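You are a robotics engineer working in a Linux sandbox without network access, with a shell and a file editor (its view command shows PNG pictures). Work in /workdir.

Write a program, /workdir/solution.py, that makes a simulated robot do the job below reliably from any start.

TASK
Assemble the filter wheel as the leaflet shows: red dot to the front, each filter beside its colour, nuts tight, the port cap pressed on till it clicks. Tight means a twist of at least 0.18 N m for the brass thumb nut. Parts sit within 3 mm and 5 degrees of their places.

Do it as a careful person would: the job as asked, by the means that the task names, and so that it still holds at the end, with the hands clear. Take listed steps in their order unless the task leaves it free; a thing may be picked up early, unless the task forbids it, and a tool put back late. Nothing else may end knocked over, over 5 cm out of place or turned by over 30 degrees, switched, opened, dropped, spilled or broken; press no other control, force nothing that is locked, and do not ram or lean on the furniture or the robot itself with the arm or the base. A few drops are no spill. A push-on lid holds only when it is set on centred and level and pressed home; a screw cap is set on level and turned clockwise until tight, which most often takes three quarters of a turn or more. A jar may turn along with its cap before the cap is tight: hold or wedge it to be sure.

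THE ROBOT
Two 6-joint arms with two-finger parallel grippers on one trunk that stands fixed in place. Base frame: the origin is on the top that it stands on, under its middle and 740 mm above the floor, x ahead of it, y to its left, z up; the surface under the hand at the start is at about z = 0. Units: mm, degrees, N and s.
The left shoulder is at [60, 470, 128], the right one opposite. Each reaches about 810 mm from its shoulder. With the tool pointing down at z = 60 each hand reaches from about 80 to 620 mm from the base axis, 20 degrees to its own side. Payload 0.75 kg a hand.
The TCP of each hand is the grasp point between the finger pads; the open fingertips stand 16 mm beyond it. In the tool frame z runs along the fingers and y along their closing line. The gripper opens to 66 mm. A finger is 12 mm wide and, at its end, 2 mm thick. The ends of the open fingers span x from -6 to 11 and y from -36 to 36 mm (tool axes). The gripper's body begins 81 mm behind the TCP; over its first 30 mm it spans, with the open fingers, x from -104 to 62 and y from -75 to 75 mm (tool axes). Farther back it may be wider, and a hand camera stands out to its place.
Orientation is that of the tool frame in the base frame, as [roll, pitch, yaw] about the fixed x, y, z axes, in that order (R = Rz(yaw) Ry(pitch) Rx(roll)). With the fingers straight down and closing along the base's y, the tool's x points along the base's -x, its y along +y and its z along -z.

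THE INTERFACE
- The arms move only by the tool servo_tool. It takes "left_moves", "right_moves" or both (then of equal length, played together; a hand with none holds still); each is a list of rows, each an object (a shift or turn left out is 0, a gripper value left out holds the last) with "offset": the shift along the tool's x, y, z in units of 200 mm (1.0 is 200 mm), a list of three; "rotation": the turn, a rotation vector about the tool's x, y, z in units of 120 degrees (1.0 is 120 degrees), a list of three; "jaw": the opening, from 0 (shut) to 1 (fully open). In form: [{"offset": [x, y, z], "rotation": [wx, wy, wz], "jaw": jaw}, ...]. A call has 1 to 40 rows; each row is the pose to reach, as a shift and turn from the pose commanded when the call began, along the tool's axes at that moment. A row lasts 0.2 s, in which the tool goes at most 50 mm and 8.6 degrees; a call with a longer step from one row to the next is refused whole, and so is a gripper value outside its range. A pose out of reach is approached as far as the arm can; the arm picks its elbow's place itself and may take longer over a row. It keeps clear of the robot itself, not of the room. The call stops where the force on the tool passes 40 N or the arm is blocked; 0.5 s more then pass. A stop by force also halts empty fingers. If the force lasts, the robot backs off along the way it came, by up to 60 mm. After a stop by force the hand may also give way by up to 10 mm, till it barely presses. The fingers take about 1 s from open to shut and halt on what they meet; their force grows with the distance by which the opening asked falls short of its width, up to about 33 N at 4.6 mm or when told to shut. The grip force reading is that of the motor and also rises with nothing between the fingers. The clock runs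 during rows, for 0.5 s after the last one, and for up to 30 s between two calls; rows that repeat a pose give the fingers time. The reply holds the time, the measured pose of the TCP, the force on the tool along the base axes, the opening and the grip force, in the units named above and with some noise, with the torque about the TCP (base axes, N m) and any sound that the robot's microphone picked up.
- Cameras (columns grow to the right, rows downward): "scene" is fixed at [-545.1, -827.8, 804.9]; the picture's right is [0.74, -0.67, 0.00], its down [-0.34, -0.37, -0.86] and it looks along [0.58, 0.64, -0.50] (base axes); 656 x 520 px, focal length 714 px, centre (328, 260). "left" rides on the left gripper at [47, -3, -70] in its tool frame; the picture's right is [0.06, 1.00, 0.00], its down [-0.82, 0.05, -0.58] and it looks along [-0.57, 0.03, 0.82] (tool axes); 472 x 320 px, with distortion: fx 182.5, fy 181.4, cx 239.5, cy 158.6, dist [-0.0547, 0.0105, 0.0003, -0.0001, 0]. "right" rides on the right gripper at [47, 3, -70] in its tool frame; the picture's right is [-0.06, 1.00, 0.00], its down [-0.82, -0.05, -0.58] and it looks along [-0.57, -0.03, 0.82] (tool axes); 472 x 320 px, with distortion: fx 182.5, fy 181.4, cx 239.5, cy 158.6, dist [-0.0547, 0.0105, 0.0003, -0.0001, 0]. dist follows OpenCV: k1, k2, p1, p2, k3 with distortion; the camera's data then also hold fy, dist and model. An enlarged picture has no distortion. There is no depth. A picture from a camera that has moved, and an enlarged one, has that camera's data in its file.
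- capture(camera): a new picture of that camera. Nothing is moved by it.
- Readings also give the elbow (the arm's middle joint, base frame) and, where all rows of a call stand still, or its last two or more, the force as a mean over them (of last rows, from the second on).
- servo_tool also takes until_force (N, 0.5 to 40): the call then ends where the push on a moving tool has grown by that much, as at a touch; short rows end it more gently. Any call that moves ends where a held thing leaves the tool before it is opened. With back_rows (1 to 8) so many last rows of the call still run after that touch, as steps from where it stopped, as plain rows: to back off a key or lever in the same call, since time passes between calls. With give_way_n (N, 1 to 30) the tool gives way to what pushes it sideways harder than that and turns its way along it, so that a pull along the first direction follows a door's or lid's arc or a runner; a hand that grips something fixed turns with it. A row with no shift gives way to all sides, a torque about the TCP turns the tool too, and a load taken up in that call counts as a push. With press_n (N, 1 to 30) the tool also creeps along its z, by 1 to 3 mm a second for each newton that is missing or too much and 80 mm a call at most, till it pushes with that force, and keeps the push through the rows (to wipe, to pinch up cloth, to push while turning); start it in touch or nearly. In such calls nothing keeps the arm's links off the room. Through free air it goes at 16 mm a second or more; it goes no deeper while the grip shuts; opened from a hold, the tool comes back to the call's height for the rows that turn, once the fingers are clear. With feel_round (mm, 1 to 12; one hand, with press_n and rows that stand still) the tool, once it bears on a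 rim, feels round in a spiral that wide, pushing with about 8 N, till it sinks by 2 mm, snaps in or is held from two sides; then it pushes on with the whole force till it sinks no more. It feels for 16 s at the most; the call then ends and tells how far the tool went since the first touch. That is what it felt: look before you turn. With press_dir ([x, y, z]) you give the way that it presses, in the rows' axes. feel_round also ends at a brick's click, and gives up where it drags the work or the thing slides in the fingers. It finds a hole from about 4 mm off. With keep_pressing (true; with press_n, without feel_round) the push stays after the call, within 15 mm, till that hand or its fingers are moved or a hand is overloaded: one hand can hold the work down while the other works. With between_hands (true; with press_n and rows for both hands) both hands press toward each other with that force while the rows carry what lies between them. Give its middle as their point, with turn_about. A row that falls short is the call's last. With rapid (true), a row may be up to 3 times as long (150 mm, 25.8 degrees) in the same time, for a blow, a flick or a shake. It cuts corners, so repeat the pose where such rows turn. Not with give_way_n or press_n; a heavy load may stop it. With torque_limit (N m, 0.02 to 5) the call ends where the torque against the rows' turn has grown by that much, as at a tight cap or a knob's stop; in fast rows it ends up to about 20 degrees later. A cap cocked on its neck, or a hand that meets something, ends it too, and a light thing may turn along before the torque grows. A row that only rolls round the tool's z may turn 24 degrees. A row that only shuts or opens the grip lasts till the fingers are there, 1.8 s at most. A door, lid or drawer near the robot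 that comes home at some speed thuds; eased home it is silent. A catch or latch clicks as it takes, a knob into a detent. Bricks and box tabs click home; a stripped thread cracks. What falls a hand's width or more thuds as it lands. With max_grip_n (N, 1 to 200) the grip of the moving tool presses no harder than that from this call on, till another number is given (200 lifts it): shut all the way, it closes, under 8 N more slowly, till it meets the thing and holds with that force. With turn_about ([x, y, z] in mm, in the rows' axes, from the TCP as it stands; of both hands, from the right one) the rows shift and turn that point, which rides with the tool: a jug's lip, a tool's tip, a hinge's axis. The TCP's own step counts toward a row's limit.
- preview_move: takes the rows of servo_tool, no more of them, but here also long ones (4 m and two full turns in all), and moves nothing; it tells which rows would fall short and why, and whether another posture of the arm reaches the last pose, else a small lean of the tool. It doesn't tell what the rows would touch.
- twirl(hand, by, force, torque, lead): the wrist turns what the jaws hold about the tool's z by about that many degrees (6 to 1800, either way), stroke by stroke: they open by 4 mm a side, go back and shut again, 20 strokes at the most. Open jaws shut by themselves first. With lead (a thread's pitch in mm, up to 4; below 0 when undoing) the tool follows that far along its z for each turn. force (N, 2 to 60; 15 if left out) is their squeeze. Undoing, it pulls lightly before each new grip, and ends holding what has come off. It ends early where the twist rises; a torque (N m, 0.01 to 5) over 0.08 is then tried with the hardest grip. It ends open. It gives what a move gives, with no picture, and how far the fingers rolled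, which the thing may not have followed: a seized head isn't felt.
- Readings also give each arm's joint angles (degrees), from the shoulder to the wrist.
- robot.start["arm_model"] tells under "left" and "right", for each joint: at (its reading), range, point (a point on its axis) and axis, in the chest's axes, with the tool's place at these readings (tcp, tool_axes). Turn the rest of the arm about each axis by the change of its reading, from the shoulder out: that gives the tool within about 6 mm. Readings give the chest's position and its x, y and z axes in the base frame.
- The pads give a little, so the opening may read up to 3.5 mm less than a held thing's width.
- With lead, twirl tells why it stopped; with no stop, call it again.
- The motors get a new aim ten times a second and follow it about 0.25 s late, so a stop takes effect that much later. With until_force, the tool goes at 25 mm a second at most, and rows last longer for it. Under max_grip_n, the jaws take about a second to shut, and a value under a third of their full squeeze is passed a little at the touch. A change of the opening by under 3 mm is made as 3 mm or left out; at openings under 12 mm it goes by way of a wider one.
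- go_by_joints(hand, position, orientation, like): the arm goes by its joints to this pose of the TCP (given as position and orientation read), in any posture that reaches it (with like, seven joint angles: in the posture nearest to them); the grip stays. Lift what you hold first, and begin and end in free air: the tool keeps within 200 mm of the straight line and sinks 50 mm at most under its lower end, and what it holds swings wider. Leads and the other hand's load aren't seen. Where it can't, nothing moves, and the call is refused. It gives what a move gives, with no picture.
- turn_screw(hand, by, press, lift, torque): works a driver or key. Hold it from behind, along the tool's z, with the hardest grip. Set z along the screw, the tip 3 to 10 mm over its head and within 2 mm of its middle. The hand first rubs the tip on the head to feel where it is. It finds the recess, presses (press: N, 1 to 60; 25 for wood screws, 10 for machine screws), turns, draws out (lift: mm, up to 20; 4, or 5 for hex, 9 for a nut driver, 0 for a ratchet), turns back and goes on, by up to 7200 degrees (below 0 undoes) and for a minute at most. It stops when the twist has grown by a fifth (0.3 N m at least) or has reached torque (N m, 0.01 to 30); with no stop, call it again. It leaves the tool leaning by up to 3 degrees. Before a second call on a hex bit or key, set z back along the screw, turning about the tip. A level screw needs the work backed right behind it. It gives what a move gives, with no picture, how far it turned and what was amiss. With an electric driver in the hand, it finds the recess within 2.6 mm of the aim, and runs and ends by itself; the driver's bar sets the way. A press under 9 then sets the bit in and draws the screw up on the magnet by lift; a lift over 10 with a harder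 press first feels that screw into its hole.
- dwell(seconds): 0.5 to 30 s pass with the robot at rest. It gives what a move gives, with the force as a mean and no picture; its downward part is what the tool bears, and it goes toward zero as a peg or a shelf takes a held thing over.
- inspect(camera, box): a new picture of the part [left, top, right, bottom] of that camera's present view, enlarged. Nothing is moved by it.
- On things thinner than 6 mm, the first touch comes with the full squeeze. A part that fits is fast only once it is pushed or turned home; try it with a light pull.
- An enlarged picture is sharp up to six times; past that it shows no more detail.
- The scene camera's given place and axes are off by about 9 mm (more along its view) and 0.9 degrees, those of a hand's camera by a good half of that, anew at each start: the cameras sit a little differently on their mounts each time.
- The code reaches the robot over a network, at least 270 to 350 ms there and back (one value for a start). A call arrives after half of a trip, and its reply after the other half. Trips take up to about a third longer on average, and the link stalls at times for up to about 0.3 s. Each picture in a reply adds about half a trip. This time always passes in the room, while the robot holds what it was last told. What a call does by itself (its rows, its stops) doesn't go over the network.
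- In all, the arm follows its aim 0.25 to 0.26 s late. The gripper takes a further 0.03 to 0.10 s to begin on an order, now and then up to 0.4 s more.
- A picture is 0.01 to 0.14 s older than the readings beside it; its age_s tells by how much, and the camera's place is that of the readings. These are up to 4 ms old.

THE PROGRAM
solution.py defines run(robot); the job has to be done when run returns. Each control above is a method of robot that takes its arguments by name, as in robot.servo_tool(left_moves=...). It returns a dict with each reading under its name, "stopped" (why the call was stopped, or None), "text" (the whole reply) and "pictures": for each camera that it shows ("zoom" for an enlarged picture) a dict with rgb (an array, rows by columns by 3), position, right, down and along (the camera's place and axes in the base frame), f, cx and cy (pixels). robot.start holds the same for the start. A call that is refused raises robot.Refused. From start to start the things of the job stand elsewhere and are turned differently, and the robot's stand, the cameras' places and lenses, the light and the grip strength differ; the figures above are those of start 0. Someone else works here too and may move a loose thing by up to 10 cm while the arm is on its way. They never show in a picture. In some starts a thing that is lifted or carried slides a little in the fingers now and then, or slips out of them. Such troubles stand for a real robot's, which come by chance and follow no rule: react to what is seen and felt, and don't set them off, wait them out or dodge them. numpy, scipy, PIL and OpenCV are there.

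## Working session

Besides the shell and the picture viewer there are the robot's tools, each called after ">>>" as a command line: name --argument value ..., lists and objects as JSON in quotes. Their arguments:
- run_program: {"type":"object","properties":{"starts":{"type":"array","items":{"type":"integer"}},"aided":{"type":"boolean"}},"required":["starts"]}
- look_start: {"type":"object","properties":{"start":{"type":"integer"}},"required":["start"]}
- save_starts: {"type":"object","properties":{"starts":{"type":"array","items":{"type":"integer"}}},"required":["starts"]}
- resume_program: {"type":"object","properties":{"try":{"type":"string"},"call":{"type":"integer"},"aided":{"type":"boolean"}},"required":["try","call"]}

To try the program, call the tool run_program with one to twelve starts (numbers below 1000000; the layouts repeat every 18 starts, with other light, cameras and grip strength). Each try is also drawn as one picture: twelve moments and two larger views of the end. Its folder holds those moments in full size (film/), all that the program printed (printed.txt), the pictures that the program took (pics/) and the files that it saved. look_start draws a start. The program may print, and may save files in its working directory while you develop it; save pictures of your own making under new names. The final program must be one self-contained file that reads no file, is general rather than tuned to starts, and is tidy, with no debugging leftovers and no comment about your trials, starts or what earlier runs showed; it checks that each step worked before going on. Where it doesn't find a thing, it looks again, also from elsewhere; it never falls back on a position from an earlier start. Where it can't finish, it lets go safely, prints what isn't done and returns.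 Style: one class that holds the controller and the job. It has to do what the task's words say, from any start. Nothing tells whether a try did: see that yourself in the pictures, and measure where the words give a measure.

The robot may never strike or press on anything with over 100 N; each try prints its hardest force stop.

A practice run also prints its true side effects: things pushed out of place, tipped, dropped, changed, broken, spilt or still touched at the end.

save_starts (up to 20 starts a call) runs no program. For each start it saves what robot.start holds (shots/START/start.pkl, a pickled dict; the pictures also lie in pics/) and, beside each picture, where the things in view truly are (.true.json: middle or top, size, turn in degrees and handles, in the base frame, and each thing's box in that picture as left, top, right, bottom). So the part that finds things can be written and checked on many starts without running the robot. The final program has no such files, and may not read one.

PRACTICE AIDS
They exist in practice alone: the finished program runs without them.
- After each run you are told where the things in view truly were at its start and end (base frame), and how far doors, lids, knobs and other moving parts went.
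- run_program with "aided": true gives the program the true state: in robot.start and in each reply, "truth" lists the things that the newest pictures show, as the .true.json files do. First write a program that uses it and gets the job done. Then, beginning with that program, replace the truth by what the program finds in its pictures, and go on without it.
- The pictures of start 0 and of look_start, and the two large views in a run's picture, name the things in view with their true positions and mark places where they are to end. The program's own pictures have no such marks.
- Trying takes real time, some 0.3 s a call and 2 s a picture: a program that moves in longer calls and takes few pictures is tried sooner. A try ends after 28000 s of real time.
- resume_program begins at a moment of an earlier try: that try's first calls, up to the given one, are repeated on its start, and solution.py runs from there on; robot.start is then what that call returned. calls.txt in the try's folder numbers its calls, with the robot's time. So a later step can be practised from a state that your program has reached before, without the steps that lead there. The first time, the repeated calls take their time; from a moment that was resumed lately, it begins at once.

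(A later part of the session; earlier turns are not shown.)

```bash
cd /workdir && cat src/c_ctl.py
```

```text
# ---------------------------------------------------------------- the robot

HANDS = ("left", "right")
SIDE = {"left": 1, "right": -1}
DRIVEN = [0, 1, 3, 4, 5, 6]        # those of the seven joints read that move
WRIST_TO_TCP = 200.0
ARM_REACH = 597.0                  # shoulder to wrist, with the elbow still a little bent
ROLL_LIMIT = 155.0
FULL_GAP = 66.0
ROBOT_SOLIDS = [(0, 0, 0, 70, 47), (-10, 0, 0, 400, 32),
                *[(60, y, 0, top, r) for y in (-470, 470) for top, r in ((20, 100), (170, 60))]]
# A joint's aim differs from its reading by LAG, and by the friction's PLAY along its last way.
LAG = np.array([0.0, -0.5, -0.42, 0.0, -0.08, 0.0])
PLAY = np.array([0.11, 0.6, 0.38, 0.1, 0.15, 0.1])
SHAKE = np.array([0.6, 0.0, -1.08, 0.66, 0.78, 1.08])       # a swing that frees it from friction

TRAVEL = 125.0                     # the TCP's height between places
HOVER = 9.0                        # how far above its entry a part is lined up
OPENING, RELEASE = 8.0, 3.5        # the room beside each finger, in taking and in letting go
SEATING_LEAN = 16.0                # the most that the tool leans as it sets a part on its seat
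DETOUR = 30.0                      # the cost of having to set a part down on the way
BINDING = 9.0                      # the push (N) at which a part is taken to go no further
STROKE, TIGHT = 300.0, 0.19        # the hand's turn (degrees), and the twist (N m) to be met
# The places (x, y, yaw) from which the left hand looks over the table; the right one mirrors them.
SURVEYS = [((90, 270, 0), (170, 170, -130), (230, 130, 0), (370, 130, 0), (450, 320, 0),
            (250, 330, 0)),
           ((200, 300, 160), (220, 130, 180), (360, 60, 180), (400, 280, 180), (430, 170, 50),
            (300, 380, 60))]


class FilterWheelJob:
    """Holds the calibrated controller of both arms, and does the job with it.

    A RuntimeError is a trouble after which a step is tried again. A LookupError ends the job.
    """

    def __init__(self, robot):
        self.robot = robot
        self.reading = robot.start
        self.chain, self.shoulder, self.mount, self.aim = {}, {}, {}, {}
        self.faults = {hand: np.zeros(12) for hand in HANDS}     # of six joints and the camera
        chest = np.array(robot.start["chest position"])
        for hand in HANDS:
            model = {key: np.array(robot.start["arm_model"][hand][key])
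                     for key in ("at", "point", "axis", "tcp", "tool_axes")}
            axes = model["axis"][DRIVEN]
            tool = frame(model["tcp"] + chest)
            tool[:3, :3] = Rotation.from_matrix(model["tool_axes"].T).as_matrix()
            self.chain[hand] = (model["at"][DRIVEN], model["point"][DRIVEN] + chest,
                                axes / np.linalg.norm(axes, axis=1)[:, None], tool)
            self.shoulder[hand] = model["point"][1] + chest
            self.mount[hand] = (invert(self.read_pose(hand))
                                @ camera_pose(robot.start["pictures"][hand]))
            self.aim[hand] = self.joints(hand) + LAG
        self.sightings = []            # what the calibration rests on
        self.carriers = {}             # the poses of base, wheel and cover, once they are in place
        self.fitted = []
        self.views = self.clutter = self.spare_cover = None
        self.surveys, self.doubted = 0, []
        self.hand, self.part = HANDS[0], STEPS[0]      # the hand at work, and the part in work
        self.held = None               # the part's pose in that hand, while it is held
        self.left_at = None            # where the part has last left the hand
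        self.tried = []                # the grips that have been tried on it
        self.clicked = False

    # ------------------------------------------------------------ kinematics

    def forward(self, hand, joints):
        """The tool's pose at these joint angles, and how it moves per degree of each."""
        rest, points, axes, tool = self.chain[hand]
        pose, lines = np.eye(4), []
        for angle, point, axis in zip(joints - rest, points, axes):
            lines.append((transform(pose, point), pose[:3, :3] @ axis))
            step = frame(turn=axis * angle)
            step[:3, 3] = point - step[:3, :3] @ point
            pose = pose @ step
        pose = pose @ tool
        points, axes = np.array(lines).swapaxes(0, 1)
        return pose, np.vstack([np.radians(np.cross(axes, pose[:3, 3] - points)).T, axes.T])

    def inverse(self, hand, pose, joints):
        for _ in range(25):
            here, slope = self.forward(hand, joints)
            miss = (difference(here, pose).reshape(2, 3) @ here[:3, :3].T).ravel()
            step = np.linalg.solve(slope, miss)
            joints = joints + step.clip(-12, 12)
            if abs(step).max() < 1e-3:
                break
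        return joints

    def wrist_offset(self, hand, pose):
        return transform(pose, (0, 0, -WRIST_TO_TCP)) - self.shoulder[hand]

    def outward(self, hand, spot):
        return yaw_toward(spot[:2] - self.shoulder[hand][:2])

    def rough_posture(self, hand, pose):
        waist = -SIDE[hand] * yaw_toward(self.wrist_offset(hand, pose))
        return np.array([waist, 15, 80, 0, 85, wrap(waist + SIDE[hand] * yaw_of(pose))])

    def can_reach(self, hand, pose):
        return (110 < np.linalg.norm(self.wrist_offset(hand, pose)) <= ARM_REACH - 4
                and abs(self.rough_posture(hand, pose)[5]) < ROLL_LIMIT)

    def strain(self, hand, pose):
        """A cost for a wrist that is rolled far round, or bent far in the plane of the arm."""
        wrist = self.wrist_offset(hand, pose)[:2]
        bend = pose[:2, 2] @ wrist / np.linalg.norm(wrist)
        return (self.rough_posture(hand, pose)[5] / ROLL_LIMIT) ** 4 + (bend / 0.35) ** 4

    def posture(self, hand, pose):
        """The joint readings at which the tool truly has this pose."""
        if np.linalg.norm(self.wrist_offset(hand, pose)) > ARM_REACH + 2:
            raise RuntimeError(f"the {hand} arm does not reach {pose[:3, 3].round()}")
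        return self.inverse(hand, pose, self.rough_posture(hand, pose)) - self.faults[hand][:6]

    def within_reach(self, hand, pose):
        """The pose, drawn in toward the shoulder at the same height if it lies too far out."""
        wrist = self.wrist_offset(hand, pose)
        most = np.sqrt((ARM_REACH - 0.5) ** 2 - wrist[2] ** 2)
        excess = max(1 - most / np.linalg.norm(wrist[:2]), 0)
        return frame((*-excess * wrist[:2], 0)) @ pose

    def read_pose(self, hand):
        turn = Rotation.from_euler("xyz", self.reading[hand + "_orientation"], degrees=True)
        return frame(self.reading[hand + "_position"], turn.as_rotvec(degrees=True))

    def joints(self, hand, read_pose=None):
        """The joint readings, refined by the finer reading of the pose."""
        rough = np.array(self.reading[hand + "_joint angles"])[DRIVEN]
        return self.inverse(hand, self.read_pose(hand) if read_pose is None else read_pose, rough)

    def tool(self, hand, joints=None):
        """Where the tool truly is (or would be at these joint readings)."""
        joints = self.joints(hand) if joints is None else joints
        return self.forward(hand, joints + self.faults[hand][:6])[0]

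    def above(self, hand, pose):
        return self.tool(hand)[2, 3] - pose[2, 3]

    def dip(self, hand, joints):
        """The turn of the shoulder that lowers the tool by a millimetre."""
        return np.eye(6)[1] / -self.forward(hand, joints)[1][2, 1]

    def true_mount(self, hand):
        return self.mount[hand] @ frame(self.faults[hand][6:9], self.faults[hand][9:])

    def gap(self, hand):
        return self.reading[hand + "_finger_gap"]

    def push(self, hand):
        return self.reading[hand + "_ft_force"][2]

    # ------------------------------------------------------------ motion

    def rows(self, hand, aims):
        """The rows that give the motors these aims."""
        origin = self.forward(hand, self.aim[hand])[0]
        steps = [difference(origin, self.forward(hand, aim)[0]) for aim in aims]
        return [{"offset": (step[:3] / 200).tolist(), "rotation": (step[3:] / 120).tolist()}
                for step in steps]

    def allows(self, hand, pose):
        """Whether the robot will let the hand come down to the pose."""
        over = self.posture(hand, self.within_reach(hand, raised(pose, TRAVEL - 25)))
        aims = [*np.linspace(self.aim[hand], over, 6)[1:], self.posture(hand, pose) + LAG]
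        reply = self.robot.preview_move(**{hand + "_moves": self.rows(hand, aims)})
        return "every row is in reach" in reply["text"]

    def learn_aim(self, hand, lead=0, share=1.0):
        """Correct what is believed of the motors' aim by where the joints have come to rest."""
        surprise = self.joints(hand) + LAG + lead - self.aim[hand]
        self.aim[hand] = self.aim[hand] + surprise - (1 - share) * surprise.clip(-0.6, 0.6)

    def command(self, hand, rows, aim, **options):
        """Run rows that end at this aim. With options, the call is meant to end by itself."""
        self.reading = self.robot.servo_tool(**{hand + "_moves": rows}, **options)
        self.aim[hand] = aim
        self.clicked |= any(sound in self.reading["text"] for sound in ("snap", "click"))
        if self.reading["stopped"] or "press_n" in options:
            self.learn_aim(hand)
        if self.held is not None and not self.holding():
            raise RuntimeError("it has slipped out of the fingers")
        if self.reading["stopped"] and not options:
            raise RuntimeError(self.reading["stopped"])

    def servo(self, hand, aims, gap=None, **options):
        """Give the motors these aims, one to a row."""
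        first = difference(*(self.forward(hand, aim)[0] for aim in (self.aim[hand], aims[0])))
        count = int(max(np.linalg.norm(first[:3]) / 45, np.linalg.norm(first[3:]) / 8)) + 1
        aims = [*np.linspace(self.aim[hand], aims[0], count + 1)[1:], *aims[1:]]
        while aims:
            batch, aims = aims[:24], aims[24:]
            rows = self.rows(hand, batch)
            if gap is not None:
                rows[0]["jaw"] = float(np.clip(gap / FULL_GAP, 0, 1))
            self.command(hand, rows, batch[-1], **options)

    def set_gap(self, hand, gap):
        self.servo(hand, [self.aim[hand]], gap)

    def relax(self, hand):
        """Aim at where the arm is, so that it neither pushes nor creeps on."""
        self.servo(hand, [self.joints(hand) + LAG])

    def roll(self, hand, angle, step, **options):
        """Turn the hand clockwise about its own axis. Gives the twist that it then meets."""
        angles = np.linspace(0, angle, int(abs(angle) / step) + 2)[1:]
        rows = [{"rotation": [0, 0, float(turned) / 120]} for turned in angles]
        self.command(hand, rows, self.aim[hand] - SIDE[hand] * angle * np.eye(6)[5], **options)
        return self.reading[hand + "_ft_torque"][2]

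    def sides(self, hand, count):
        """Count the looks from two or three sides, turning the hand where it is between them."""
        angle = SIDE[hand] * np.copysign(70, self.joints(hand)[5])
        for index in range(count):
            if index:
                self.roll(hand, angle, 20)
            yield index

    def follow(self, hand, path, gap=None, free=True):
        """Run through these joint readings, leading each joint by its play."""
        aims, last, way = [], self.joints(hand), np.zeros(6)
        for joints in path:
            moving = abs(joints - last) > 0.012
            way = np.where(moving, np.sign(joints - last), way)
            last = np.where(moving, joints, last)
            aims.append(joints + LAG + way * PLAY)
        self.servo(hand, aims + aims[-1:], gap)
        if free:
            self.learn_aim(hand, way * PLAY, 0.35)

    def move(self, hand, pose, stride=28.0, **options):
        """Go along a straight line, by stride mm a row, as near to the pose as the arm reaches."""
        pose = self.within_reach(hand, pose)
        start, end = self.joints(hand), self.posture(hand, pose)
        origin = self.tool(hand, start)[:3, 3]
        swing = [self.tool(hand, joints) for joints in np.linspace(start, end, 9)]
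        turn = 8 * max(np.linalg.norm(difference(*pair)[3:]) for pair in zip(swing, swing[1:]))
        count = int(max(np.linalg.norm(pose[:3, 3] - origin) / stride, turn / 6)) + 1
        path = []
        for share in np.arange(1, count) / count:
            joints = start + share * (end - start) + self.faults[hand][:6]
            between = self.forward(hand, joints)[0]
            between[:3, 3] = origin + share * (pose[:3, 3] - origin)
            between = self.within_reach(hand, between)
            path.append(self.inverse(hand, between, joints) - self.faults[hand][:6])
        self.follow(hand, path + [end], **options)

    def rise(self, hand):
        """Go straight up to the travel height, at first slowly."""
        pose = self.tool(hand)
        if pose[2, 3] < TRAVEL - 30:
            self.move(hand, raised(pose, 20), 8)
        if pose[2, 3] < TRAVEL - 5:
            self.move(hand, raised(pose, TRAVEL - pose[2, 3]))

    def make_room(self, hand):
        """Get the other arm out of this one's way."""
        for other in HANDS:
            if other != hand and SIDE[other] * self.tool(other)[1, 3] < 400:
                self.park(other)

    def travel(self, hand, pose, **options):
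        """Go to the pose by way of the travel height."""
        self.make_room(hand)
        self.hand = hand
        self.rise(hand)
        self.move(hand, raised(pose, max(TRAVEL - pose[2, 3], 0)), **options)
        if pose[2, 3] < TRAVEL:
            self.move(hand, pose, 20)

    def park(self, hand):
        self.rise(hand)
        self.move(hand, downward((260, SIDE[hand] * 430, 220), 0))

    def arrive(self, hand, pose, slack=(1.5, 2.5, 1.6)):
        """Come down onto the pose, and anew if the joints stick too far from it."""
        for _ in range(4):
            self.move(hand, raised(pose, 12), 15)
            self.move(hand, pose, 5)
            for _ in range(2):
                if slack[2] < self.above(hand, pose) < 9 and self.push(hand) < 12:
                    nudge = self.above(hand, pose) * self.dip(hand, self.joints(hand))
                    self.servo(hand, [self.aim[hand] + nudge] * 2)
            miss = abs(difference(pose, self.tool(hand))[:3])
            if (miss < slack).all():
                return
        if miss.max() > 4:
            raise RuntimeError(f"the {hand} hand does not get down to {pose[:3, 3].round()}")

    def line_up(self, hand, pose, slack, turn_slack):
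        """From just above, line the tool up so that the shoulder alone can lower it to the pose.

        The joints stick and slip by a millimetre or so, and land more exactly from a dying swing.
        The wrist makes up for what the arm has missed.
        """
        goal = self.posture(hand, pose)
        hover = goal - HOVER * self.dip(hand, goal)
        slope = self.forward(hand, goal)[1]
        slope = slope - np.outer(slope[:, 1], slope[2] / slope[2, 1])
        level = [0, 1, 5]
        for attempt in range(8):
            if attempt == 0 or self.above(hand, pose) < 3.5:
                self.follow(hand, np.linspace(self.joints(hand), hover, 5)[1:])
            joints = self.joints(hand)
            step = (goal - joints) * (1, 0, 1, 1, 1, 1)
            miss = slope @ step
            excess = np.hypot(*miss[:2]) / slack, *abs(miss[3:5]), abs(miss[5]) / turn_slack
            if max(excess) < 1 + attempt / 10:
                break
            step[:3] *= abs(step[:3]) * np.linalg.norm(slope[:2, :3], axis=0) > 1.5
            step[3:] = np.linalg.solve(slope[level, 3:], (miss - slope[:, :3] @ step[:3])[level])
            step[3:] *= abs(step[3:]) > (slack / 6, slack / 6, turn_slack / 2)
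            swings = np.outer([(1 - row / 12) * (-1) ** (row // 2) for row in range(13)], SHAKE)
            self.servo(hand, joints + step + LAG + swings * (step != 0))
            believed = self.aim[hand]
            self.learn_aim(hand, share=0.5)
            self.aim[hand] = np.where(step != 0, self.aim[hand], believed)

    # ------------------------------------------------------------ seeing

    def look(self, hand, around=None):
        """A view by the hand's camera; enlarged so as just to hold the points around, if given."""
        window = None if around is None else self.window(hand, around)
        reply = (self.robot.capture(camera=hand) if window is None
                 else self.robot.inspect(camera=hand, box=window))
        view = dict(next(iter(reply["pictures"].values())), hand=hand)
        view["pixels"] = view["rgb"].astype(np.float32)
        view["joints"] = self.joints(hand, camera_pose(view) @ invert(self.mount[hand]))
        view["pose"] = self.camera_at(hand, view["joints"])
        blind = np.zeros(view["rgb"].shape[:2], np.uint8)
        for corners in finger_corners(self.gap(hand)):
            paint(view, blind, transform(invert(self.true_mount(hand)), corners))
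        margin = int(5 + view["f"] / 100)
        view["blind"] = cv2.dilate(blind, np.ones((margin, margin))) > 0
        return view

    def camera_at(self, hand, joints=None):
        return self.tool(hand, joints) @ self.true_mount(hand)

    def window(self, hand, points):
        """The part of the camera's view that holds the points, or None if that is most of it."""
        picture = self.robot.start["pictures"][hand]
        size = np.array(picture["rgb"].shape[1::-1])
        pixels = project(picture, transform(invert(self.camera_at(hand)), points)).clip(0, size)
        share = max(((np.ptp(pixels, axis=0) + 10) / size).max(), 1 / 6)
        if share > 0.8:
            return None
        corner = (pixels.min(0) + pixels.max(0) - share * size) / 2
        corner = corner.clip(0, size * (1 - share))
        return [int(value) for value in (*corner, *corner + share * size)]

    # ------------------------------------------------------------ calibration

    def sight_fingers(self, hand):
        """Measure where the camera sits on the hand, by the open fingers in its picture."""
        mount, edges = self.true_mount(hand), finger_edges(self.gap(hand))
        view = self.look(hand)
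        view.update(pose=mount, blind=np.zeros_like(view["blind"]))
        shifts = grid(span(12, 1.5), span(12, 1.5), span(24, 2)) @ mount[:3, :3].T
        tool = sweep(view, lambda eye: edges, np.eye(4), shifts)
        tool, match, information = fit(view, lambda eye: edges, tool, (5, 5, 5, 1, 1, 1))
        if match > 0.8:
            self.sightings.append((hand, None, invert(mount) @ tool, weights(information)))
            self.faults[hand][6:] = difference(self.mount[hand], invert(tool) @ mount)
        return match > 0.8

    def sight_base(self, hand, doubt):
        """Measure the base from where the hand is, when it is known to within doubt mm."""
        view, spread = self.look(hand), (8, 8, 8, 3, 3, 3)
        base = sweep(view, base_edges, self.carriers["base"],
                     grid(span(doubt, 3), span(doubt, 3), [0]), grid([0], [0], span(doubt / 4, 3)))
        base = fit(view, base_edges, base, spread, (7, 5, 3, 2))[0]
        view = self.look(hand, box(base, 79, 40))
        base, match, information = fit(view, base_edges, base, spread, (3, 2, 2))
        if match > 0.65:
            seen = invert(view["pose"]) @ base
            self.sightings.append((hand, view["joints"], seen, weights(information)))
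        return match > 0.65

    def adjust(self):
        """Find the joint offsets, camera mounts and base pose that explain all sightings."""
        usual = np.tile([3, 1, 1, 3, 3, 3, 4, 4, 7, 0.5, 0.5, 0.5], 2)
        base = self.carriers["base"]
        start = np.r_[(*self.faults.values(), base[:2, 3], yaw_of(base))]

        def misses(values):
            self.faults = dict(zip(HANDS, values[:24].reshape(2, 12).copy()))
            self.carriers["base"] = pose = yawed(values[26], (*values[24:26], TABLE_TO_BASE))
            rows = [weight @ (difference(np.eye(4), self.true_mount(hand) @ seen) if joints is None
                              else difference(pose, self.camera_at(hand, joints) @ seen))
                    for hand, joints, seen, weight in self.sightings]
            return np.concatenate([*rows, values[:24] / usual, (values[24:] - start[24:]) / 50])

        misses(least_squares(misses, start, loss="soft_l1", ftol=1e-4).x)

    def calibrate(self, hand):
        """Look at the base from all round, from near and from far. True if it was made out."""
        home = self.outward(hand, self.carriers["base"][:3, 3])
        count = 0
        for turn, back, height, lean in ((0, 20, 190, 0), (70, 40, 130, 0), (140, 20, 140, 0),
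                                         (0, 50, 130, 0), (-70, 40, 130, 0), (-140, 20, 140, 0),
                                         (-20, 140, 125, 0), (0, 220, 170, 10)):
            over = yawed(home + turn, (*self.carriers["base"][:2, 3], height))
            self.travel(hand, downward(transform(over, (-back, 0, 0)), home + turn, lean))
            if self.sight_base(hand, (60, 30, 15)[min(count, 2)]):
                count += 1
                self.adjust()
        return count >= 4
```

```bash
cd /workdir && cat src/a_geo.py
```

```text
"""Assemble the filter wheel: bush, pocket wheel, eight cells, cover, three nuts, port cap.

Both arms are first calibrated against the base of the filter wheel, seen by their hand cameras.
Every part is then found by its look, measured by fitting its edges, picked up, measured again
in the fingers, set on its seat, and checked there.

Lengths are in mm and poses are 4 x 4 matrices. The origin of a part is the middle of its
underside. That of the base is the foot of its shaft, and its front lies toward -x.
"""
from collections import namedtuple
from functools import partial
from itertools import product
from operator import itemgetter

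import cv2
import numpy as np
from scipy.optimize import least_squares
from scipy.spatial.transform import Rotation


# ---------------------------------------------------------------- poses

def frame(position=(0, 0, 0), turn=(0, 0, 0)):
    """The pose with this position and this rotation vector (degrees)."""
    pose = np.eye(4)
    pose[:3, :3] = cv2.Rodrigues(np.radians(np.asarray(turn, float)))[0]
    pose[:3, 3] = position
    return pose


def yawed(angle, position=(0, 0, 0)):
    return frame(position, (0, 0, angle))


def raised(pose, by):
    return frame((0, 0, by)) @ pose


def invert(pose):
    inverse = np.eye(4)
    inverse[:3, :3] = pose[:3, :3].T
    inverse[:3, 3] = -pose[:3, :3].T @ pose[:3, 3]
    return inverse


def transform(pose, points):
    return np.asarray(points, float) @ pose[:3, :3].T + pose[:3, 3]


def difference(origin, pose):
    """Shift and rotation vector (degrees) from origin to pose, along the axes of origin."""
    step = invert(origin) @ pose
    return np.r_[step[:3, 3], Rotation.from_matrix(step[:3, :3]).as_rotvec(degrees=True)]


def yaw_of(pose):
    return np.degrees(np.arctan2(-pose[0, 1], pose[1, 1]))


def yaw_toward(way):
    return np.degrees(np.arctan2(way[1], way[0]))


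def tilt_of(pose):
    return np.degrees(np.arccos(np.clip(pose[2, 2], -1, 1)))


def lies_flat(pose):
    return not 8 < tilt_of(pose) < 172


def levelled(pose):
    return yawed(yaw_of(pose), pose[:3, 3])


def wrap(angle):
    return (angle + 180) % 360 - 180


def downward(position, yaw, lean=0):
    """The tool pointing down; at yaw 0 its camera looks ahead, and a lean swings it that way."""
    return yawed(yaw, position) @ frame(turn=(0, 180 - lean, 0))


def span(limit, step):
    return np.arange(-int(limit / step), int(limit / step) + 1) * step


def grid(xs, ys, zs):
    return np.stack(np.meshgrid(xs, ys, zs, indexing="ij"), -1).reshape(-1, 3).astype(float)


# ---------------------------------------------------------------- shapes
# An edge point is a row (x, y, z, tangent). A solid is an upright cylinder (x, y, foot, top, r).

def ring(x, y, z, radius, count=24):
    angle = (np.arange(count) + 0.5) * 2 * np.pi / count
    cos, sin, zero = np.cos(angle), np.sin(angle), np.zeros(count)
    return np.c_[x + radius * cos, y + radius * sin, z + zero, -sin, cos, zero]


def line(start, end, count):
    way = np.subtract(end, start, dtype=float)
    share = (np.arange(count)[:, None] + 1) / (count + 1)
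    return np.c_[start + share * way, np.tile(way / np.linalg.norm(way), (count, 1))]


def triangle(tip, back, half_width, z):
    corners = [(tip, 0, z), (back, half_width, z), (back, -half_width, z)]
    return np.vstack([line(corners[i - 1], corners[i], 4) for i in range(3)])


def hidden(points, eye, solids):
    """Which of the points lie behind one of the solids."""
    ray = eye - points
    behind = np.zeros(len(points), bool)
    for x, y, foot, top, radius in solids:
        levels = (np.array([[foot], [top]]) - points[:, 2]) / (ray[:, 2] + 1e-9)
        enter, leave = levels.min(0).clip(0, 1), levels.max(0).clip(0, 1)
        start = points[:, :2] - (x, y)
        nearest = -(start * ray[:, :2]).sum(1) / ((ray[:, :2] ** 2).sum(1) + 1e-9)
        miss = np.linalg.norm(start + nearest.clip(enter, leave)[:, None] * ray[:, :2], axis=1)
        behind |= (leave > enter + 1e-4) & (miss < radius - 0.03)
    return behind


def outline(eye, solids, marks=()):
    """The edge points of the solids, and the marks on them, that the eye sees."""
    edges = list(marks)
    for x, y, foot, top, radius in solids:
        count = int(np.clip(3 * radius, 12, 64))
        edges += [ring(x, y, top, radius, count), ring(x, y, foot, radius, count)]
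        toward = np.arctan2(eye[1] - y, eye[0] - x)
        aside = np.arccos(min(radius / np.hypot(eye[0] - x, eye[1] - y), 1))
        for angle in (toward - aside, toward + aside) if aside > 0 else ():
            flank = (x + radius * np.cos(angle), y + radius * np.sin(angle))
            edges.append(line((*flank, foot), (*flank, top), int(np.clip((top - foot) / 2, 1, 8))))
    edges = np.vstack(edges)
    return edges[~hidden(edges[:, :3], eye, solids)]


def recess(eye, radius, mouth, floor):
    """What the eye sees of the edge round the floor of a hole, through the hole's mouth."""
    edge = ring(0, 0, floor, radius, 32)
    share = (mouth - floor) / (eye[2] - floor + 1e-9)
    through = edge[:, :2] + share * (eye[:2] - edge[:, :2])
    return edge[(0 < share < 1) & (np.linalg.norm(through, axis=1) < radius - 0.4)]


def posed(shape, stance):
    """The shape, turned and shifted to this stance."""
    def edges(eye):
        own = shape(transform(invert(stance), eye))
        return np.c_[transform(stance, own[:, :3]), own[:, 3:] @ stance[:3, :3].T]
    return edges


def screened(shape, solids):
    """The shape without the edges that these solids hide."""
    def edges(eye):
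        own = shape(eye)
        return own[~hidden(own[:, :3], eye, solids)]
    return edges


TABLE_TO_BASE = 26.3
POSTS = ((-62.0, 62.0), (-62.0, -62.0), (68.0, 0.0))
POST_TOP, STUD_TOP, SHAFT_TOP = 34.9, 49.65, 32.4
POST_SOLIDS = [solid for x, y in POSTS
               for solid in ((x, y, 0, POST_TOP, 5.96), (x, y, POST_TOP, STUD_TOP - 1, 2.98))]
BASE_SOLIDS = [*POST_SOLIDS, (0, 0, 0, SHAFT_TOP - 1.4, 5.9)]
LEAFLET_SOLIDS = [(210 + 0.73 * z, y, -TABLE_TO_BASE, z - TABLE_TO_BASE, 15)
                  for z, y, _ in grid(range(0, 240, 20), span(210, 21), [0])]
PORT_X = -42.0


def base_edges(eye):
    marks = [ring(PORT_X, 0, 1.26, 14.1), ring(PORT_X, 0, 1.26, 10.21),
             triangle(-72.9, -61.4, 6.66, 0)]
    marks += [ring(x, y, STUD_TOP, 1.92, 8) for x, y in POSTS]
    marks += [line((x, -72, -1.93), (x, 72, -1.93), 20) for x in (-75.7, 79.5) if eye[0] / x < 1]
    marks += [line((-72, y, -1.93), (74, y, -1.93), 20) for y in (-75.55, 75.55) if eye[1] / y < 1]
    return outline(eye, BASE_SOLIDS, marks)


WHEEL_TOP, POCKET_FLOOR, BUSH_HEIGHT = 7.1, 1.9, 10.0
POCKET_WAYS = [-np.array([np.cos(k * np.pi / 4), np.sin(k * np.pi / 4)]) for k in range(8)]
WHEEL_SOLIDS = [(0, 0, 0, WHEEL_TOP, 58.36), (0, 0, WHEEL_TOP, 22, 12.9)]
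EYELET_TOP, PORT_TOP, KNOB_X = 3.8, 15.8, 5.0
COVER_SOLIDS = [(KNOB_X, 0, 10.4, 24, 14.97), (PORT_X, 0, 5.8, PORT_TOP, 13.12),
                (PORT_X, 0, 5, 5.8, 16.58), *[(x, y, 0.6, EYELET_TOP, 7.46) for x, y in POSTS]]


def wheel_edges(eye):
    marks = [triangle(-12.9, -6.16, 3.88, 22)]
    marks += [ring(*21.46 * way, WHEEL_TOP, 5.17, 10) for way in POCKET_WAYS]
    marks += [ring(*42 * way, WHEEL_TOP, 13.76) for way in POCKET_WAYS[1:]]
    return outline(eye, WHEEL_SOLIDS, marks)


def cover_edges(eye):
    marks = [ring(PORT_X, 0, PORT_TOP, 10.37)]
    marks += [ring(x, y, EYELET_TOP, 3.54, 12) for x, y in POSTS]
    marks += [line((x, -74, 3.7), (x, 74, 3.7), 12) for x in (-74, 78.2)]
    marks += [line((-74, y, 3.7), (78, y, 3.7), 12) for y in (-74, 74)]
    return outline(eye, COVER_SOLIDS, marks)


def bush_edges(eye):
    upper, lower = ring(0, 0, 8.95, 6.15, 32), ring(0, 0, 0.74, 6.15, 32)
    facing = upper[:, :2] @ eye[:2] / np.hypot(*eye[:2])
    steep = eye[2] > np.hypot(*eye[:2])
    return np.vstack([outline(eye, [(0, 0, 0.3, 9.5, 11)]),
                      upper[steep & (facing > 2)], lower[steep & (facing < -3)]])


def cell_edges(eye):
    rims = [ring(0, 0, z, 10.12, 32) for z in (0.3, 15)]
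    return np.vstack([outline(eye, [(0, 0, 0.5, 15, 12.7)], rims),
                      recess(eye, 10.12, 15, 12), recess(eye, 10.12, 0, 3)])


def nut_edges(eye):
    return outline(eye, [(0, 0, 3.4, 14, 12.75), (0, 0, 0, 3.4, 7.8)],
                   [ring(0, 0, 0, 3.8, 24), ring(0, 0, 14, 3.34, 24)])


def cap_edges(eye):
    return np.vstack([outline(eye, [(0, 0, 0.8, 11.6, 16.78)], [ring(0, 0, 0.8, 13.6, 40)]),
                      recess(eye, 13.3, 0.8, 8)])


FINGER_CORNERS = np.array([(8.47, 0, 16), (8.47, 1.4, 16), (13.69, 11.9, -10.04), (-1.73, 0, 16.07),
                           (-20.31, 4.9, -39.8), (13.46, 28.6, -30), (-23, 5, -55),
                           (16, 60, -45), (-46, 60, -70), (-46, 5, -70)])


def finger_corners(gap):
    return [(FINGER_CORNERS + (0, gap / 2, 0)) * (1, side, 1) for side in (1, -1)]


def finger_edges(gap):
    return np.vstack([line(corners[a], corners[b], count) for corners in finger_corners(gap)
                      for a, b, count in ((0, 3, 8), (1, 2, 22), (3, 4, 22))])


def hand_points(gap):
    """Points on the outside of the fingers, the hand's camera and the gripper's body."""
    points = [grid((25, 47, 70), (-22, 0, 22), [-46]),
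              grid(np.linspace(-104, 62, 7), span(75, 25), [-81])]
    for rise, thickness in ((0, 2), (7, 4.5), (14, 7.2), (26, 12), (36, 20), (46, 29), (60, 45)):
        across = np.linspace(-2 - rise / 3, 9 + min(rise, 25) / 5, 4)
        points.append(grid(across, (-gap / 2 - thickness, gap / 2 + thickness), [16 - rise]))
    return np.vstack(points)


def pinch(spot, yaw, lean=0, aside=2.5):
    """The tool with the spot between its fingertips, aside mm off its axis toward the camera."""
    return downward(spot, yaw, lean) @ frame((-aside, 0, -12))


def box(pose, reach, height):
    return transform(pose, grid((-reach, reach), (-reach, reach), (0, height)))


def fingertips(pose):
    """The height of the fingers' lowest corner."""
    return transform(pose, FINGER_CORNERS[:4])[:, 2].min()


def righting(held):
    """The lean of the tool at which a part that is so held stands upright."""
    return np.degrees(np.arctan2(-held[0, 2], -held[2, 2]))


def likes(pose, others):
    """How many of the other poses are much the same as this one."""
    return sum(np.linalg.norm(difference(pose, other)) < 25 for other in others)


def plate(top):
    """Solids that fill the square of the base or the cover, up to this height."""
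    return [(x, y, -TABLE_TO_BASE, top, 12) for x, y, _ in grid(span(68, 17), span(68, 17), [0])]


def placed(pose, solids):
    return [(*transform(pose, (x, y, foot)), top + pose[2, 3], radius)
            for x, y, foot, top, radius in solids]


def crowding(points, solids, margin):
    """A measure of how far the points come within margin of the solids."""
    low, high = points[:, :2].min(0), points[:, :2].max(0)
    outside = np.maximum(low - solids[:, :2], solids[:, :2] - high).max(1) - solids[:, 4]
    x, y, _, top, radius = solids[outside < margin].T
    aside = np.hypot(points[:, :1] - x, points[:, 1:2] - y) - radius
    room = np.maximum(aside, points[:, 2:] - top).min(1, initial=margin)
    return ((1 - room / margin) ** 2).sum()


# ---------------------------------------------------------------- pictures
# A view is a picture as the robot gives it, with "pose" (where its camera truly was), "blind"
# (the pixels that show the fingers or what they hold) and "pixels" (the picture as floats).

def camera_pose(picture):
    pose = frame(picture["position"])
    axes = np.array([picture["right"], picture["down"], picture["along"]]).T
    pose[:3, :3] = Rotation.from_matrix(axes).as_matrix()
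    return pose


def project(view, points):
    """Column and row of points that are given in the camera's frame."""
    flat = points[..., :2] / np.maximum(points[..., 2:], 1e-3)
    if "dist" in view:
        k1, k2, p1, p2, k3 = view["dist"]
        x, y = flat[..., 0], flat[..., 1]
        square = np.minimum(x * x + y * y, 4)
        gain = 1 + square * (k1 + square * (k2 + square * k3))
        flat = np.stack([x * gain + 2 * p1 * x * y + p2 * (square + 2 * x * x),
                         y * gain + p1 * (square + 2 * y * y) + 2 * p2 * x * y], -1)
    pixels = flat * (view["f"], view.get("fy", view["f"])) + (view["cx"] - 0.5, view["cy"] - 0.5)
    return np.clip(pixels, -3e4, 3e4)


def paint(view, mask, points):
    """Fill the convex hull of points that are given in the camera's frame."""
    hull = cv2.convexHull(project(view, points).round().astype(np.int32))
    return cv2.fillConvexPoly(mask, hull, 1)


def blinded(view, solids, margin=1.0):
    """The view, blind to these solids and to what lies behind them."""
    mask, to_camera = view["blind"].astype(np.uint8), invert(view["pose"])
    for x, y, foot, top, radius in solids:
        rims = np.vstack([ring(x, y, z, radius + margin)[:, :3] for z in (foot, top + margin)])
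        if transform(to_camera, rims)[:, 2].min() > 5:
            paint(view, mask, transform(to_camera, rims))
    return dict(view, blind=mask > 0)


def lookup(view, image, pixels):
    """The image's values at the pixels, and which of the pixels are in open sight."""
    size = np.array(view["blind"].shape[::-1])
    index = pixels.round().astype(int).clip(0, size - 1)
    rows, columns = index[..., 1], index[..., 0]
    inside = ((index > 2) & (index < size - 3)).all(-1)
    return image[rows, columns], inside & ~view["blind"][rows, columns]


def edge_normals(view, seen, edges):
    points = transform(seen, edges[:, :3])
    pixels = project(view, points)
    along = project(view, points + 0.1 * edges[:, 3:] @ seen[:3, :3].T) - pixels
    along /= np.linalg.norm(along, axis=1)[:, None] + 1e-9
    return pixels, np.c_[along[:, 1], -along[:, 0]]


def sweep(view, shape, pose, shifts, turns=((0, 0, 0),), blur=1.5):
    """Of these shifts and turns of the pose, the one that lays the shape best on edges."""
    smooth = cv2.GaussianBlur(view["pixels"], (0, 0), blur)
    slopes = np.stack([cv2.Sobel(smooth, -1, 1, 0), cv2.Sobel(smooth, -1, 0, 1)], -1) * blur
    best_score, best = -1.0, pose
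    for turn in turns:
        turned = pose @ frame(turn=turn)
        seen = invert(view["pose"]) @ turned
        edges = shape(invert(seen)[:3, 3])
        edges = edges[::1 + len(edges) // 200]
        normals = edge_normals(view, seen, edges)[1]
        slope, clear = lookup(view, slopes,
                              project(view, transform(seen, edges[:, :3] + shifts[:, None])))
        across = np.linalg.norm(np.einsum("spcd,pd->spc", slope, normals), axis=-1)
        scores = (np.minimum(across, 100) * clear).sum(1)
        if scores.max() > best_score:
            best_score, best = scores.max(), turned @ frame(shifts[scores.argmax()])
    return best


def nearest_edges(view, pixels, normals, reach):
    """How far along each normal the nearest clear edge lies (NaN where there is none)."""
    steps = np.arange(-reach - 1.5, reach + 1.51, 0.5)
    profile = 0
    for aside in (-1, 0, 1):
        spots = pixels[:, None] + steps[:, None] * normals[:, None]
        spots = (spots + aside * normals[:, None, ::-1] * (-1, 1)).astype(np.float32)
        profile = profile + cv2.remap(view["pixels"], spots[..., 0], spots[..., 1],
                                      cv2.INTER_CUBIC, borderMode=cv2.BORDER_REPLICATE) / 3
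    rise = profile[:, 4:] - profile[:, :-4] + profile[:, 3:-1] - profile[:, 1:-3]
    rise, steps = np.linalg.norm(rise, axis=2), steps[3:-3]
    before, at, after = rise[:, :-2], rise[:, 1:-1], rise[:, 2:]
    peak = (at > before) & (at >= after) & (at > 18)
    merit = peak * np.minimum(at, 120) * np.exp(-0.5 * (steps / (0.6 * reach)) ** 2)
    best = np.arange(len(pixels)), merit.argmax(1)
    bend = np.minimum(before[best] - 2 * at[best] + after[best], -1e-6)
    offsets = steps[best[1]] + 0.25 * (before[best] - after[best]) / bend
    return np.where(peak.any(1), offsets, np.nan)


def fit(view, shape, pose, spread, reaches=(5, 3, 2, 2)):
    """Refine a pose that is good to within spread (3 shifts, 3 turns) on the shape's edges.

    Gives the pose, the share of the edge points in sight that match, and the information matrix.
    """
    guess, stiffness = pose, np.diag(np.asarray(spread, float) ** -2)
    to_camera = invert(view["pose"])
    for reach in reaches:
        edges = shape(invert(to_camera @ pose)[:3, 3])
        pixels, normals = edge_normals(view, to_camera @ pose, edges)
        clear = lookup(view, view["blind"], pixels)[1]
        if clear.sum() < 20:
            return guess, 0.0, np.zeros((6, 6))
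        offsets = nearest_edges(view, pixels[clear], normals[clear], reach)
        found = np.flatnonzero(clear)[np.isfinite(offsets)]
        points, normals = edges[found, :3], normals[found]
        aims = (pixels[found] * normals).sum(1) + offsets[np.isfinite(offsets)]
        for _ in range(4):
            here, *nudged = [
                (project(view, transform(to_camera @ pose, points + nudge)) * normals).sum(1)
                for nudge in np.vstack([np.zeros(3), np.eye(3) * 0.01])]
            slope = (np.array(nudged) - here).T / 0.01
            slope = np.c_[slope, np.radians(np.cross(points, slope))]
            misses = aims - here
            weighted = slope.T / (1 + (4 * misses / reach) ** 2)
            information = weighted @ slope
            step = np.linalg.solve(information + stiffness,
                                   weighted @ misses - stiffness @ difference(guess, pose))
            pose = pose @ frame(step[:3], step[3:])
    return pose, (abs(misses) < 0.45 * reaches[-1]).sum() / clear.sum(), information


def fit_upright(view, shape, pose, turn_spread):
    """Fit a part that is near, and upright unless a tilt explains the view clearly better."""
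    fits = []
    for tilt, handicap in ((0.2, 0), (3.5, 0.08)):
        found, match, _ = fit(view, shape, pose, (2, 2, 2.5, tilt, tilt, turn_spread), (8, 5, 3, 3))
        fits.append((match - handicap, found))
    return max(fits, key=itemgetter(0))


def measure(view, shape, pose, doubt, turn_doubt, spread):
    """Fit a shape that stands within doubt mm and turn_doubt degrees of the pose."""
    pixel = max(np.linalg.norm(view["pose"][:3, 3] - pose[:3, 3]) / view["f"], 0.2)
    for shift, turn, blur in ((max(doubt / 6, 3 * pixel), 4.0, 2.5), (pixel, 0.5, 1.2)):
        shifts = grid(span(doubt, shift), span(doubt, shift), [0])
        pose = sweep(view, shape, pose, shifts, grid([0], [0], span(turn_doubt, turn)), blur)
        doubt, turn_doubt = min(1.2 * shift, doubt), min(turn_doubt, 3)
    return fit(view, shape, pose, spread, (7, 4, 3, 3, 3))[:2]


def weights(information):
    """The matrix that scales the miss of a fitted pose to its standard deviations."""
    spread = np.linalg.inv(information + 1e-4 * np.eye(6)) + np.diag([0.2] * 3 + [0.08] * 3) ** 2
    return np.linalg.cholesky(np.linalg.inv(spread)).T


# ---------------------------------------------------------------- the table from above

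MAP_STEP = 2.0
MAP = np.stack(np.meshgrid(np.arange(-20, 680, MAP_STEP), span(620, MAP_STEP), indexing="ij"), -1)


def distances(spot):
    return np.linalg.norm(MAP - spot[:2], axis=-1)


def at(image, spots):
    """The values of an image laid out on MAP at these places."""
    index = ((np.asarray(spots)[..., :2] - MAP[0, 0]) / MAP_STEP).round().astype(int)
    index = index.clip(0, np.array(MAP.shape[:2]) - 1)
    return image[index[..., 0], index[..., 1]]


def top_view(view, height):
    """The view laid out on MAP at this height, taking the table round about as white.

    Gives hue, saturation, brightness, and a weight that is 0 out of sight and 1 from right above.
    """
    points = np.dstack([MAP, np.broadcast_to(height, MAP.shape[:2])])
    seen = transform(invert(view["pose"]), points)
    colour, clear = lookup(view, cv2.GaussianBlur(view["pixels"], (0, 0), 0.7), project(view, seen))
    steepness = (view["pose"][2, 3] - height) / np.linalg.norm(seen, axis=-1)
    weight = (clear & (seen[..., 2] > 0) & (steepness > 0.45)) * steepness ** 4
    table = (weight > 0) & (abs(MAP[..., 0] - 270) < 230) & (abs(MAP[..., 1]) < 480)
    white = np.percentile(colour[table], 70, axis=0) if table.any() else 255
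    colour = (colour / (white + 1e-3)).astype(np.float32)
    hue, saturation, _ = cv2.split(cv2.cvtColor(colour, cv2.COLOR_RGB2HSV))
    bright = colour.mean(2)
    bare = ((weight > 0) & (saturation < 0.15) & (bright > 0.6)).astype(np.float32)
    around = (cv2.blur(bright * bare, (35, 35)) + 0.02) / (cv2.blur(bare, (35, 35)) + 0.02)
    return hue, saturation, bright / around, weight


def ramp(values, low, high):
    return np.clip((values - low) / (high - low), 0, 1)


def hued(middle, width):
    return lambda hue, saturation, bright: ((abs(wrap(hue - middle)) < width)
                                            * ramp(saturation, 0.15, 0.4))


def greyish(hue, saturation, bright):
    return ramp(bright, 0.9, 0.65) * ramp(bright, 0.2, 0.35) * ramp(saturation, 0.35, 0.2)


def blackish(hue, saturation, bright):
    return ramp(bright, 0.8, 0.5) * ramp(saturation * bright, 0.15, 0.08)


def whitish(hue, saturation, bright):
    return ramp(bright, 0.95, 1.2) * ramp(saturation, 0.3, 0.15)


def slate(hue, saturation, bright):
    return (abs(hue - 205) < 18) * (saturation > 0.2) * (bright < 0.8)


def marked(hue, saturation, bright):
    return (saturation > 0.25) | (abs(bright - 0.92) > 0.32)


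def coverage(layers, colour):
    """For each place on MAP, the share of the top views in which it has the colour."""
    votes = sum(weight * colour(*tones) for *tones, weight in layers)
    return votes / (sum(layer[3] for layer in layers) + 0.01)


def annulus(inner, outer):
    steps = span(outer, MAP_STEP)
    distance = np.hypot(*np.meshgrid(steps, steps))
    inside = (distance >= inner) & (distance <= outer)
    return inside.astype(np.float32) / inside.sum()


def likeness(layers, colour, hole, radius):
    """For each place on MAP, how much more this ring has the colour than what lies round it."""
    kernels = annulus(hole, radius - 1), annulus(radius + 4, radius + 9), annulus(0, hole / 2)
    total, weights_seen = 0, 0.02
    for *tones, weight in layers:
        clear = (weight > 0).astype(np.float32)
        tint = colour(*tones).astype(np.float32) * clear
        shares, sights = [], []
        for kernel in kernels:
            sights.append(cv2.filter2D(clear, -1, kernel))
            shares.append(cv2.filter2D(tint, -1, kernel) / (sights[-1] + 1e-3))
        weight = weight * ramp(sights[0], 0.5, 1)
        rest = (shares[1] + shares[2]) / 2 if hole else shares[1]
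        total, weights_seen = total + weight * (shares[0] - rest), weights_seen + weight
    return total / weights_seen


def peaks(scores, least, apart):
    """The places on MAP where the scores peak, best first."""
    scores, found = scores.copy(), []
    while scores.max() > least and len(found) < 6:
        found.append(MAP.reshape(-1, 2)[scores.argmax()])
        scores[distances(found[-1]) < apart] = 0
    return found
```

```bash
cd /workdir && ls runs | tail -30; for d in runs/023_*; do echo == $d; grep -E "picked" $d/dbg.txt | tail -2 | cut -c1-150; grep -E "roll 9 " $d/dbg.txt | awk '{printf "%s ", $6} END {print ""}'; done
```

```text
018_start108
018_start109
018_start111
018_start115
018_start117
018_start120
019_start130
019_start135
020_start132
020_start148
021_start114
021_start117
022_start112
022_start156
022_start164
022_start167
022_start170
022_start172
023_start180
023_start181
023_start183
023_start187
023_start191
023_start193
023_start194
023_start195
023_start196
023_start197
025_start112
026_start112
== runs/023_start180
[780 t1376] picked left [349.6 240.1  21.5  30.  180. ] 24.80 grip 25.70
[878 t1587] picked left [381.1 315.8  19.7  45.  180. ] 32.70 grip 25.90
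0.22 0.28 0.36 0.21 0.23 0.15 0.32 0.22 0.13 0.29 0.19 0.27 0.14 0.30 0.26 0.24 0.16 0.21 0.34 0.10 0.28 0.10 0.33 0.09 
== runs/023_start181
[758 t1362] picked left [304.1 272.3  21.  -15.  180. ] 24.60 grip 33.40
[843 t1546] picked left [360.  348.6  18.6 -30.  180. ] 32.10 grip 32.60
0.26 0.38 0.26 0.27 0.20 0.37 0.24 0.27 0.10 0.17 0.32 0.20 0.30 0.16 0.34 0.25 0.21 0.23 0.31 0.13 0.22 0.21 0.38 0.18 
== runs/023_start183
[796 t1483] picked left [416.5 364.   21.5 -30.  180. ] 24.50 grip 32.60
[887 t1683] picked left [425.1 226.   19.3 -75.  180. ] 32.40 grip 33.00
0.29 0.23 0.32 0.32 0.38 0.25 0.33 0.36 0.23 0.39 0.38 0.27 0.23 0.24 0.38 0.20 0.14 0.28 0.28 0.26 0.22 0.26 0.25 0.27 
== runs/023_start187
[711 t1287] picked right [413.4  28.1  18.4 180.  166. ] 24.40 grip 33.10
[801 t1489] picked left [399.7 174.2  18.3 -90.  180. ] 32.20 grip 33.00
0.21 0.33 0.29 0.23 0.27 0.29 0.31 0.21 0.18 0.37 0.40 0.15 0.30 0.21 0.43 0.20 0.22 0.36 0.45 0.19 0.28 0.20 0.34 0.24 
== runs/023_start191
[742 t1311] picked left [315.8 247.8  20.5 -15.  180. ] 24.50 grip 33.20
[823 t1489] picked left [370.1 231.2  17.9 -45.  180. ] 32.30 grip 33.10
0.35 0.32 0.45 0.37 0.42 0.29 0.38 0.40 0.27 0.35 0.43 0.27 0.27 0.31 0.35 0.28 0.34 0.32 0.20 0.37 0.36 0.48 0.19 0.11 
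== runs/023_start193
[711 t1272] picked right [358.2   7.   20.1  45.  180. ] 24.60 grip 33.30
[804 t1477] picked right [430.4   4.5  18.9  15.  173. ] 32.60 grip 33.40
0.15 0.29 0.19 0.25 0.21 0.40 0.41 0.22 0.29 0.30 0.29 0.33 0.31 0.29 0.14 0.39 0.17 0.23 0.33 0.16 0.29 0.13 0.30 0.10 
== runs/023_start194
[821 t1451] picked left [376.  218.7  21.6 -60.  180. ] 24.50 grip 33.30
[919 t1658] picked left [422.7 329.9  19.5 -60.  180. ] 32.50 grip 33.20
0.29 0.43 0.35 0.27 0.21 0.31 0.39 0.28 0.23 0.28 0.18 0.44 0.25 0.30 0.17 0.38 0.34 0.31 0.16 0.31 0.29 0.31 0.16 0.27 
== runs/023_start195
[839 t1531] picked left [465.7 300.9  18.  -75.  180. ] 32.30 grip 33.00
[877 t1589] picked left [ 258.6   69.7   93.5 -135.   180. ] 32.30 grip 33.30
0.34 0.29 0.23 0.36 0.29 0.28 0.27 0.40 0.37 0.35 0.24 0.36 0.26 0.33 0.15 0.40 0.38 0.46 0.15 0.37 0.18 0.42 0.32 0.34 
== runs/023_start196
[809 t1452] picked left [ 355.8  194.6   20.9 -120.   180. ] 24.40 grip 33.10
[908 t1661] picked left [395.  285.1  19.1  30.  180. ] 32.20 grip 33.10
0.14 0.27 0.35 0.18 0.26 0.15 0.32 0.20 0.13 0.33 0.24 0.25 0.16 0.27 0.23 0.25 0.12 0.12 0.24 0.21 0.27 0.11 0.28 0.16 
== runs/023_start197
[819 t1450] picked left [ 443.   129.3   20.5 -135.   180. ] 24.60 grip 26.70
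[907 t1644] picked left [364.2 241.8  18.   -0.  180. ] 32.50 grip 27.10
0.21 0.24 0.28 0.15 0.15 0.19 0.24 0.13 0.26 0.18 0.12 0.27 0.23 0.24 0.18 0.30 0.22 0.06 0.28 0.22 0.33 0.13 0.30 0.12 
```

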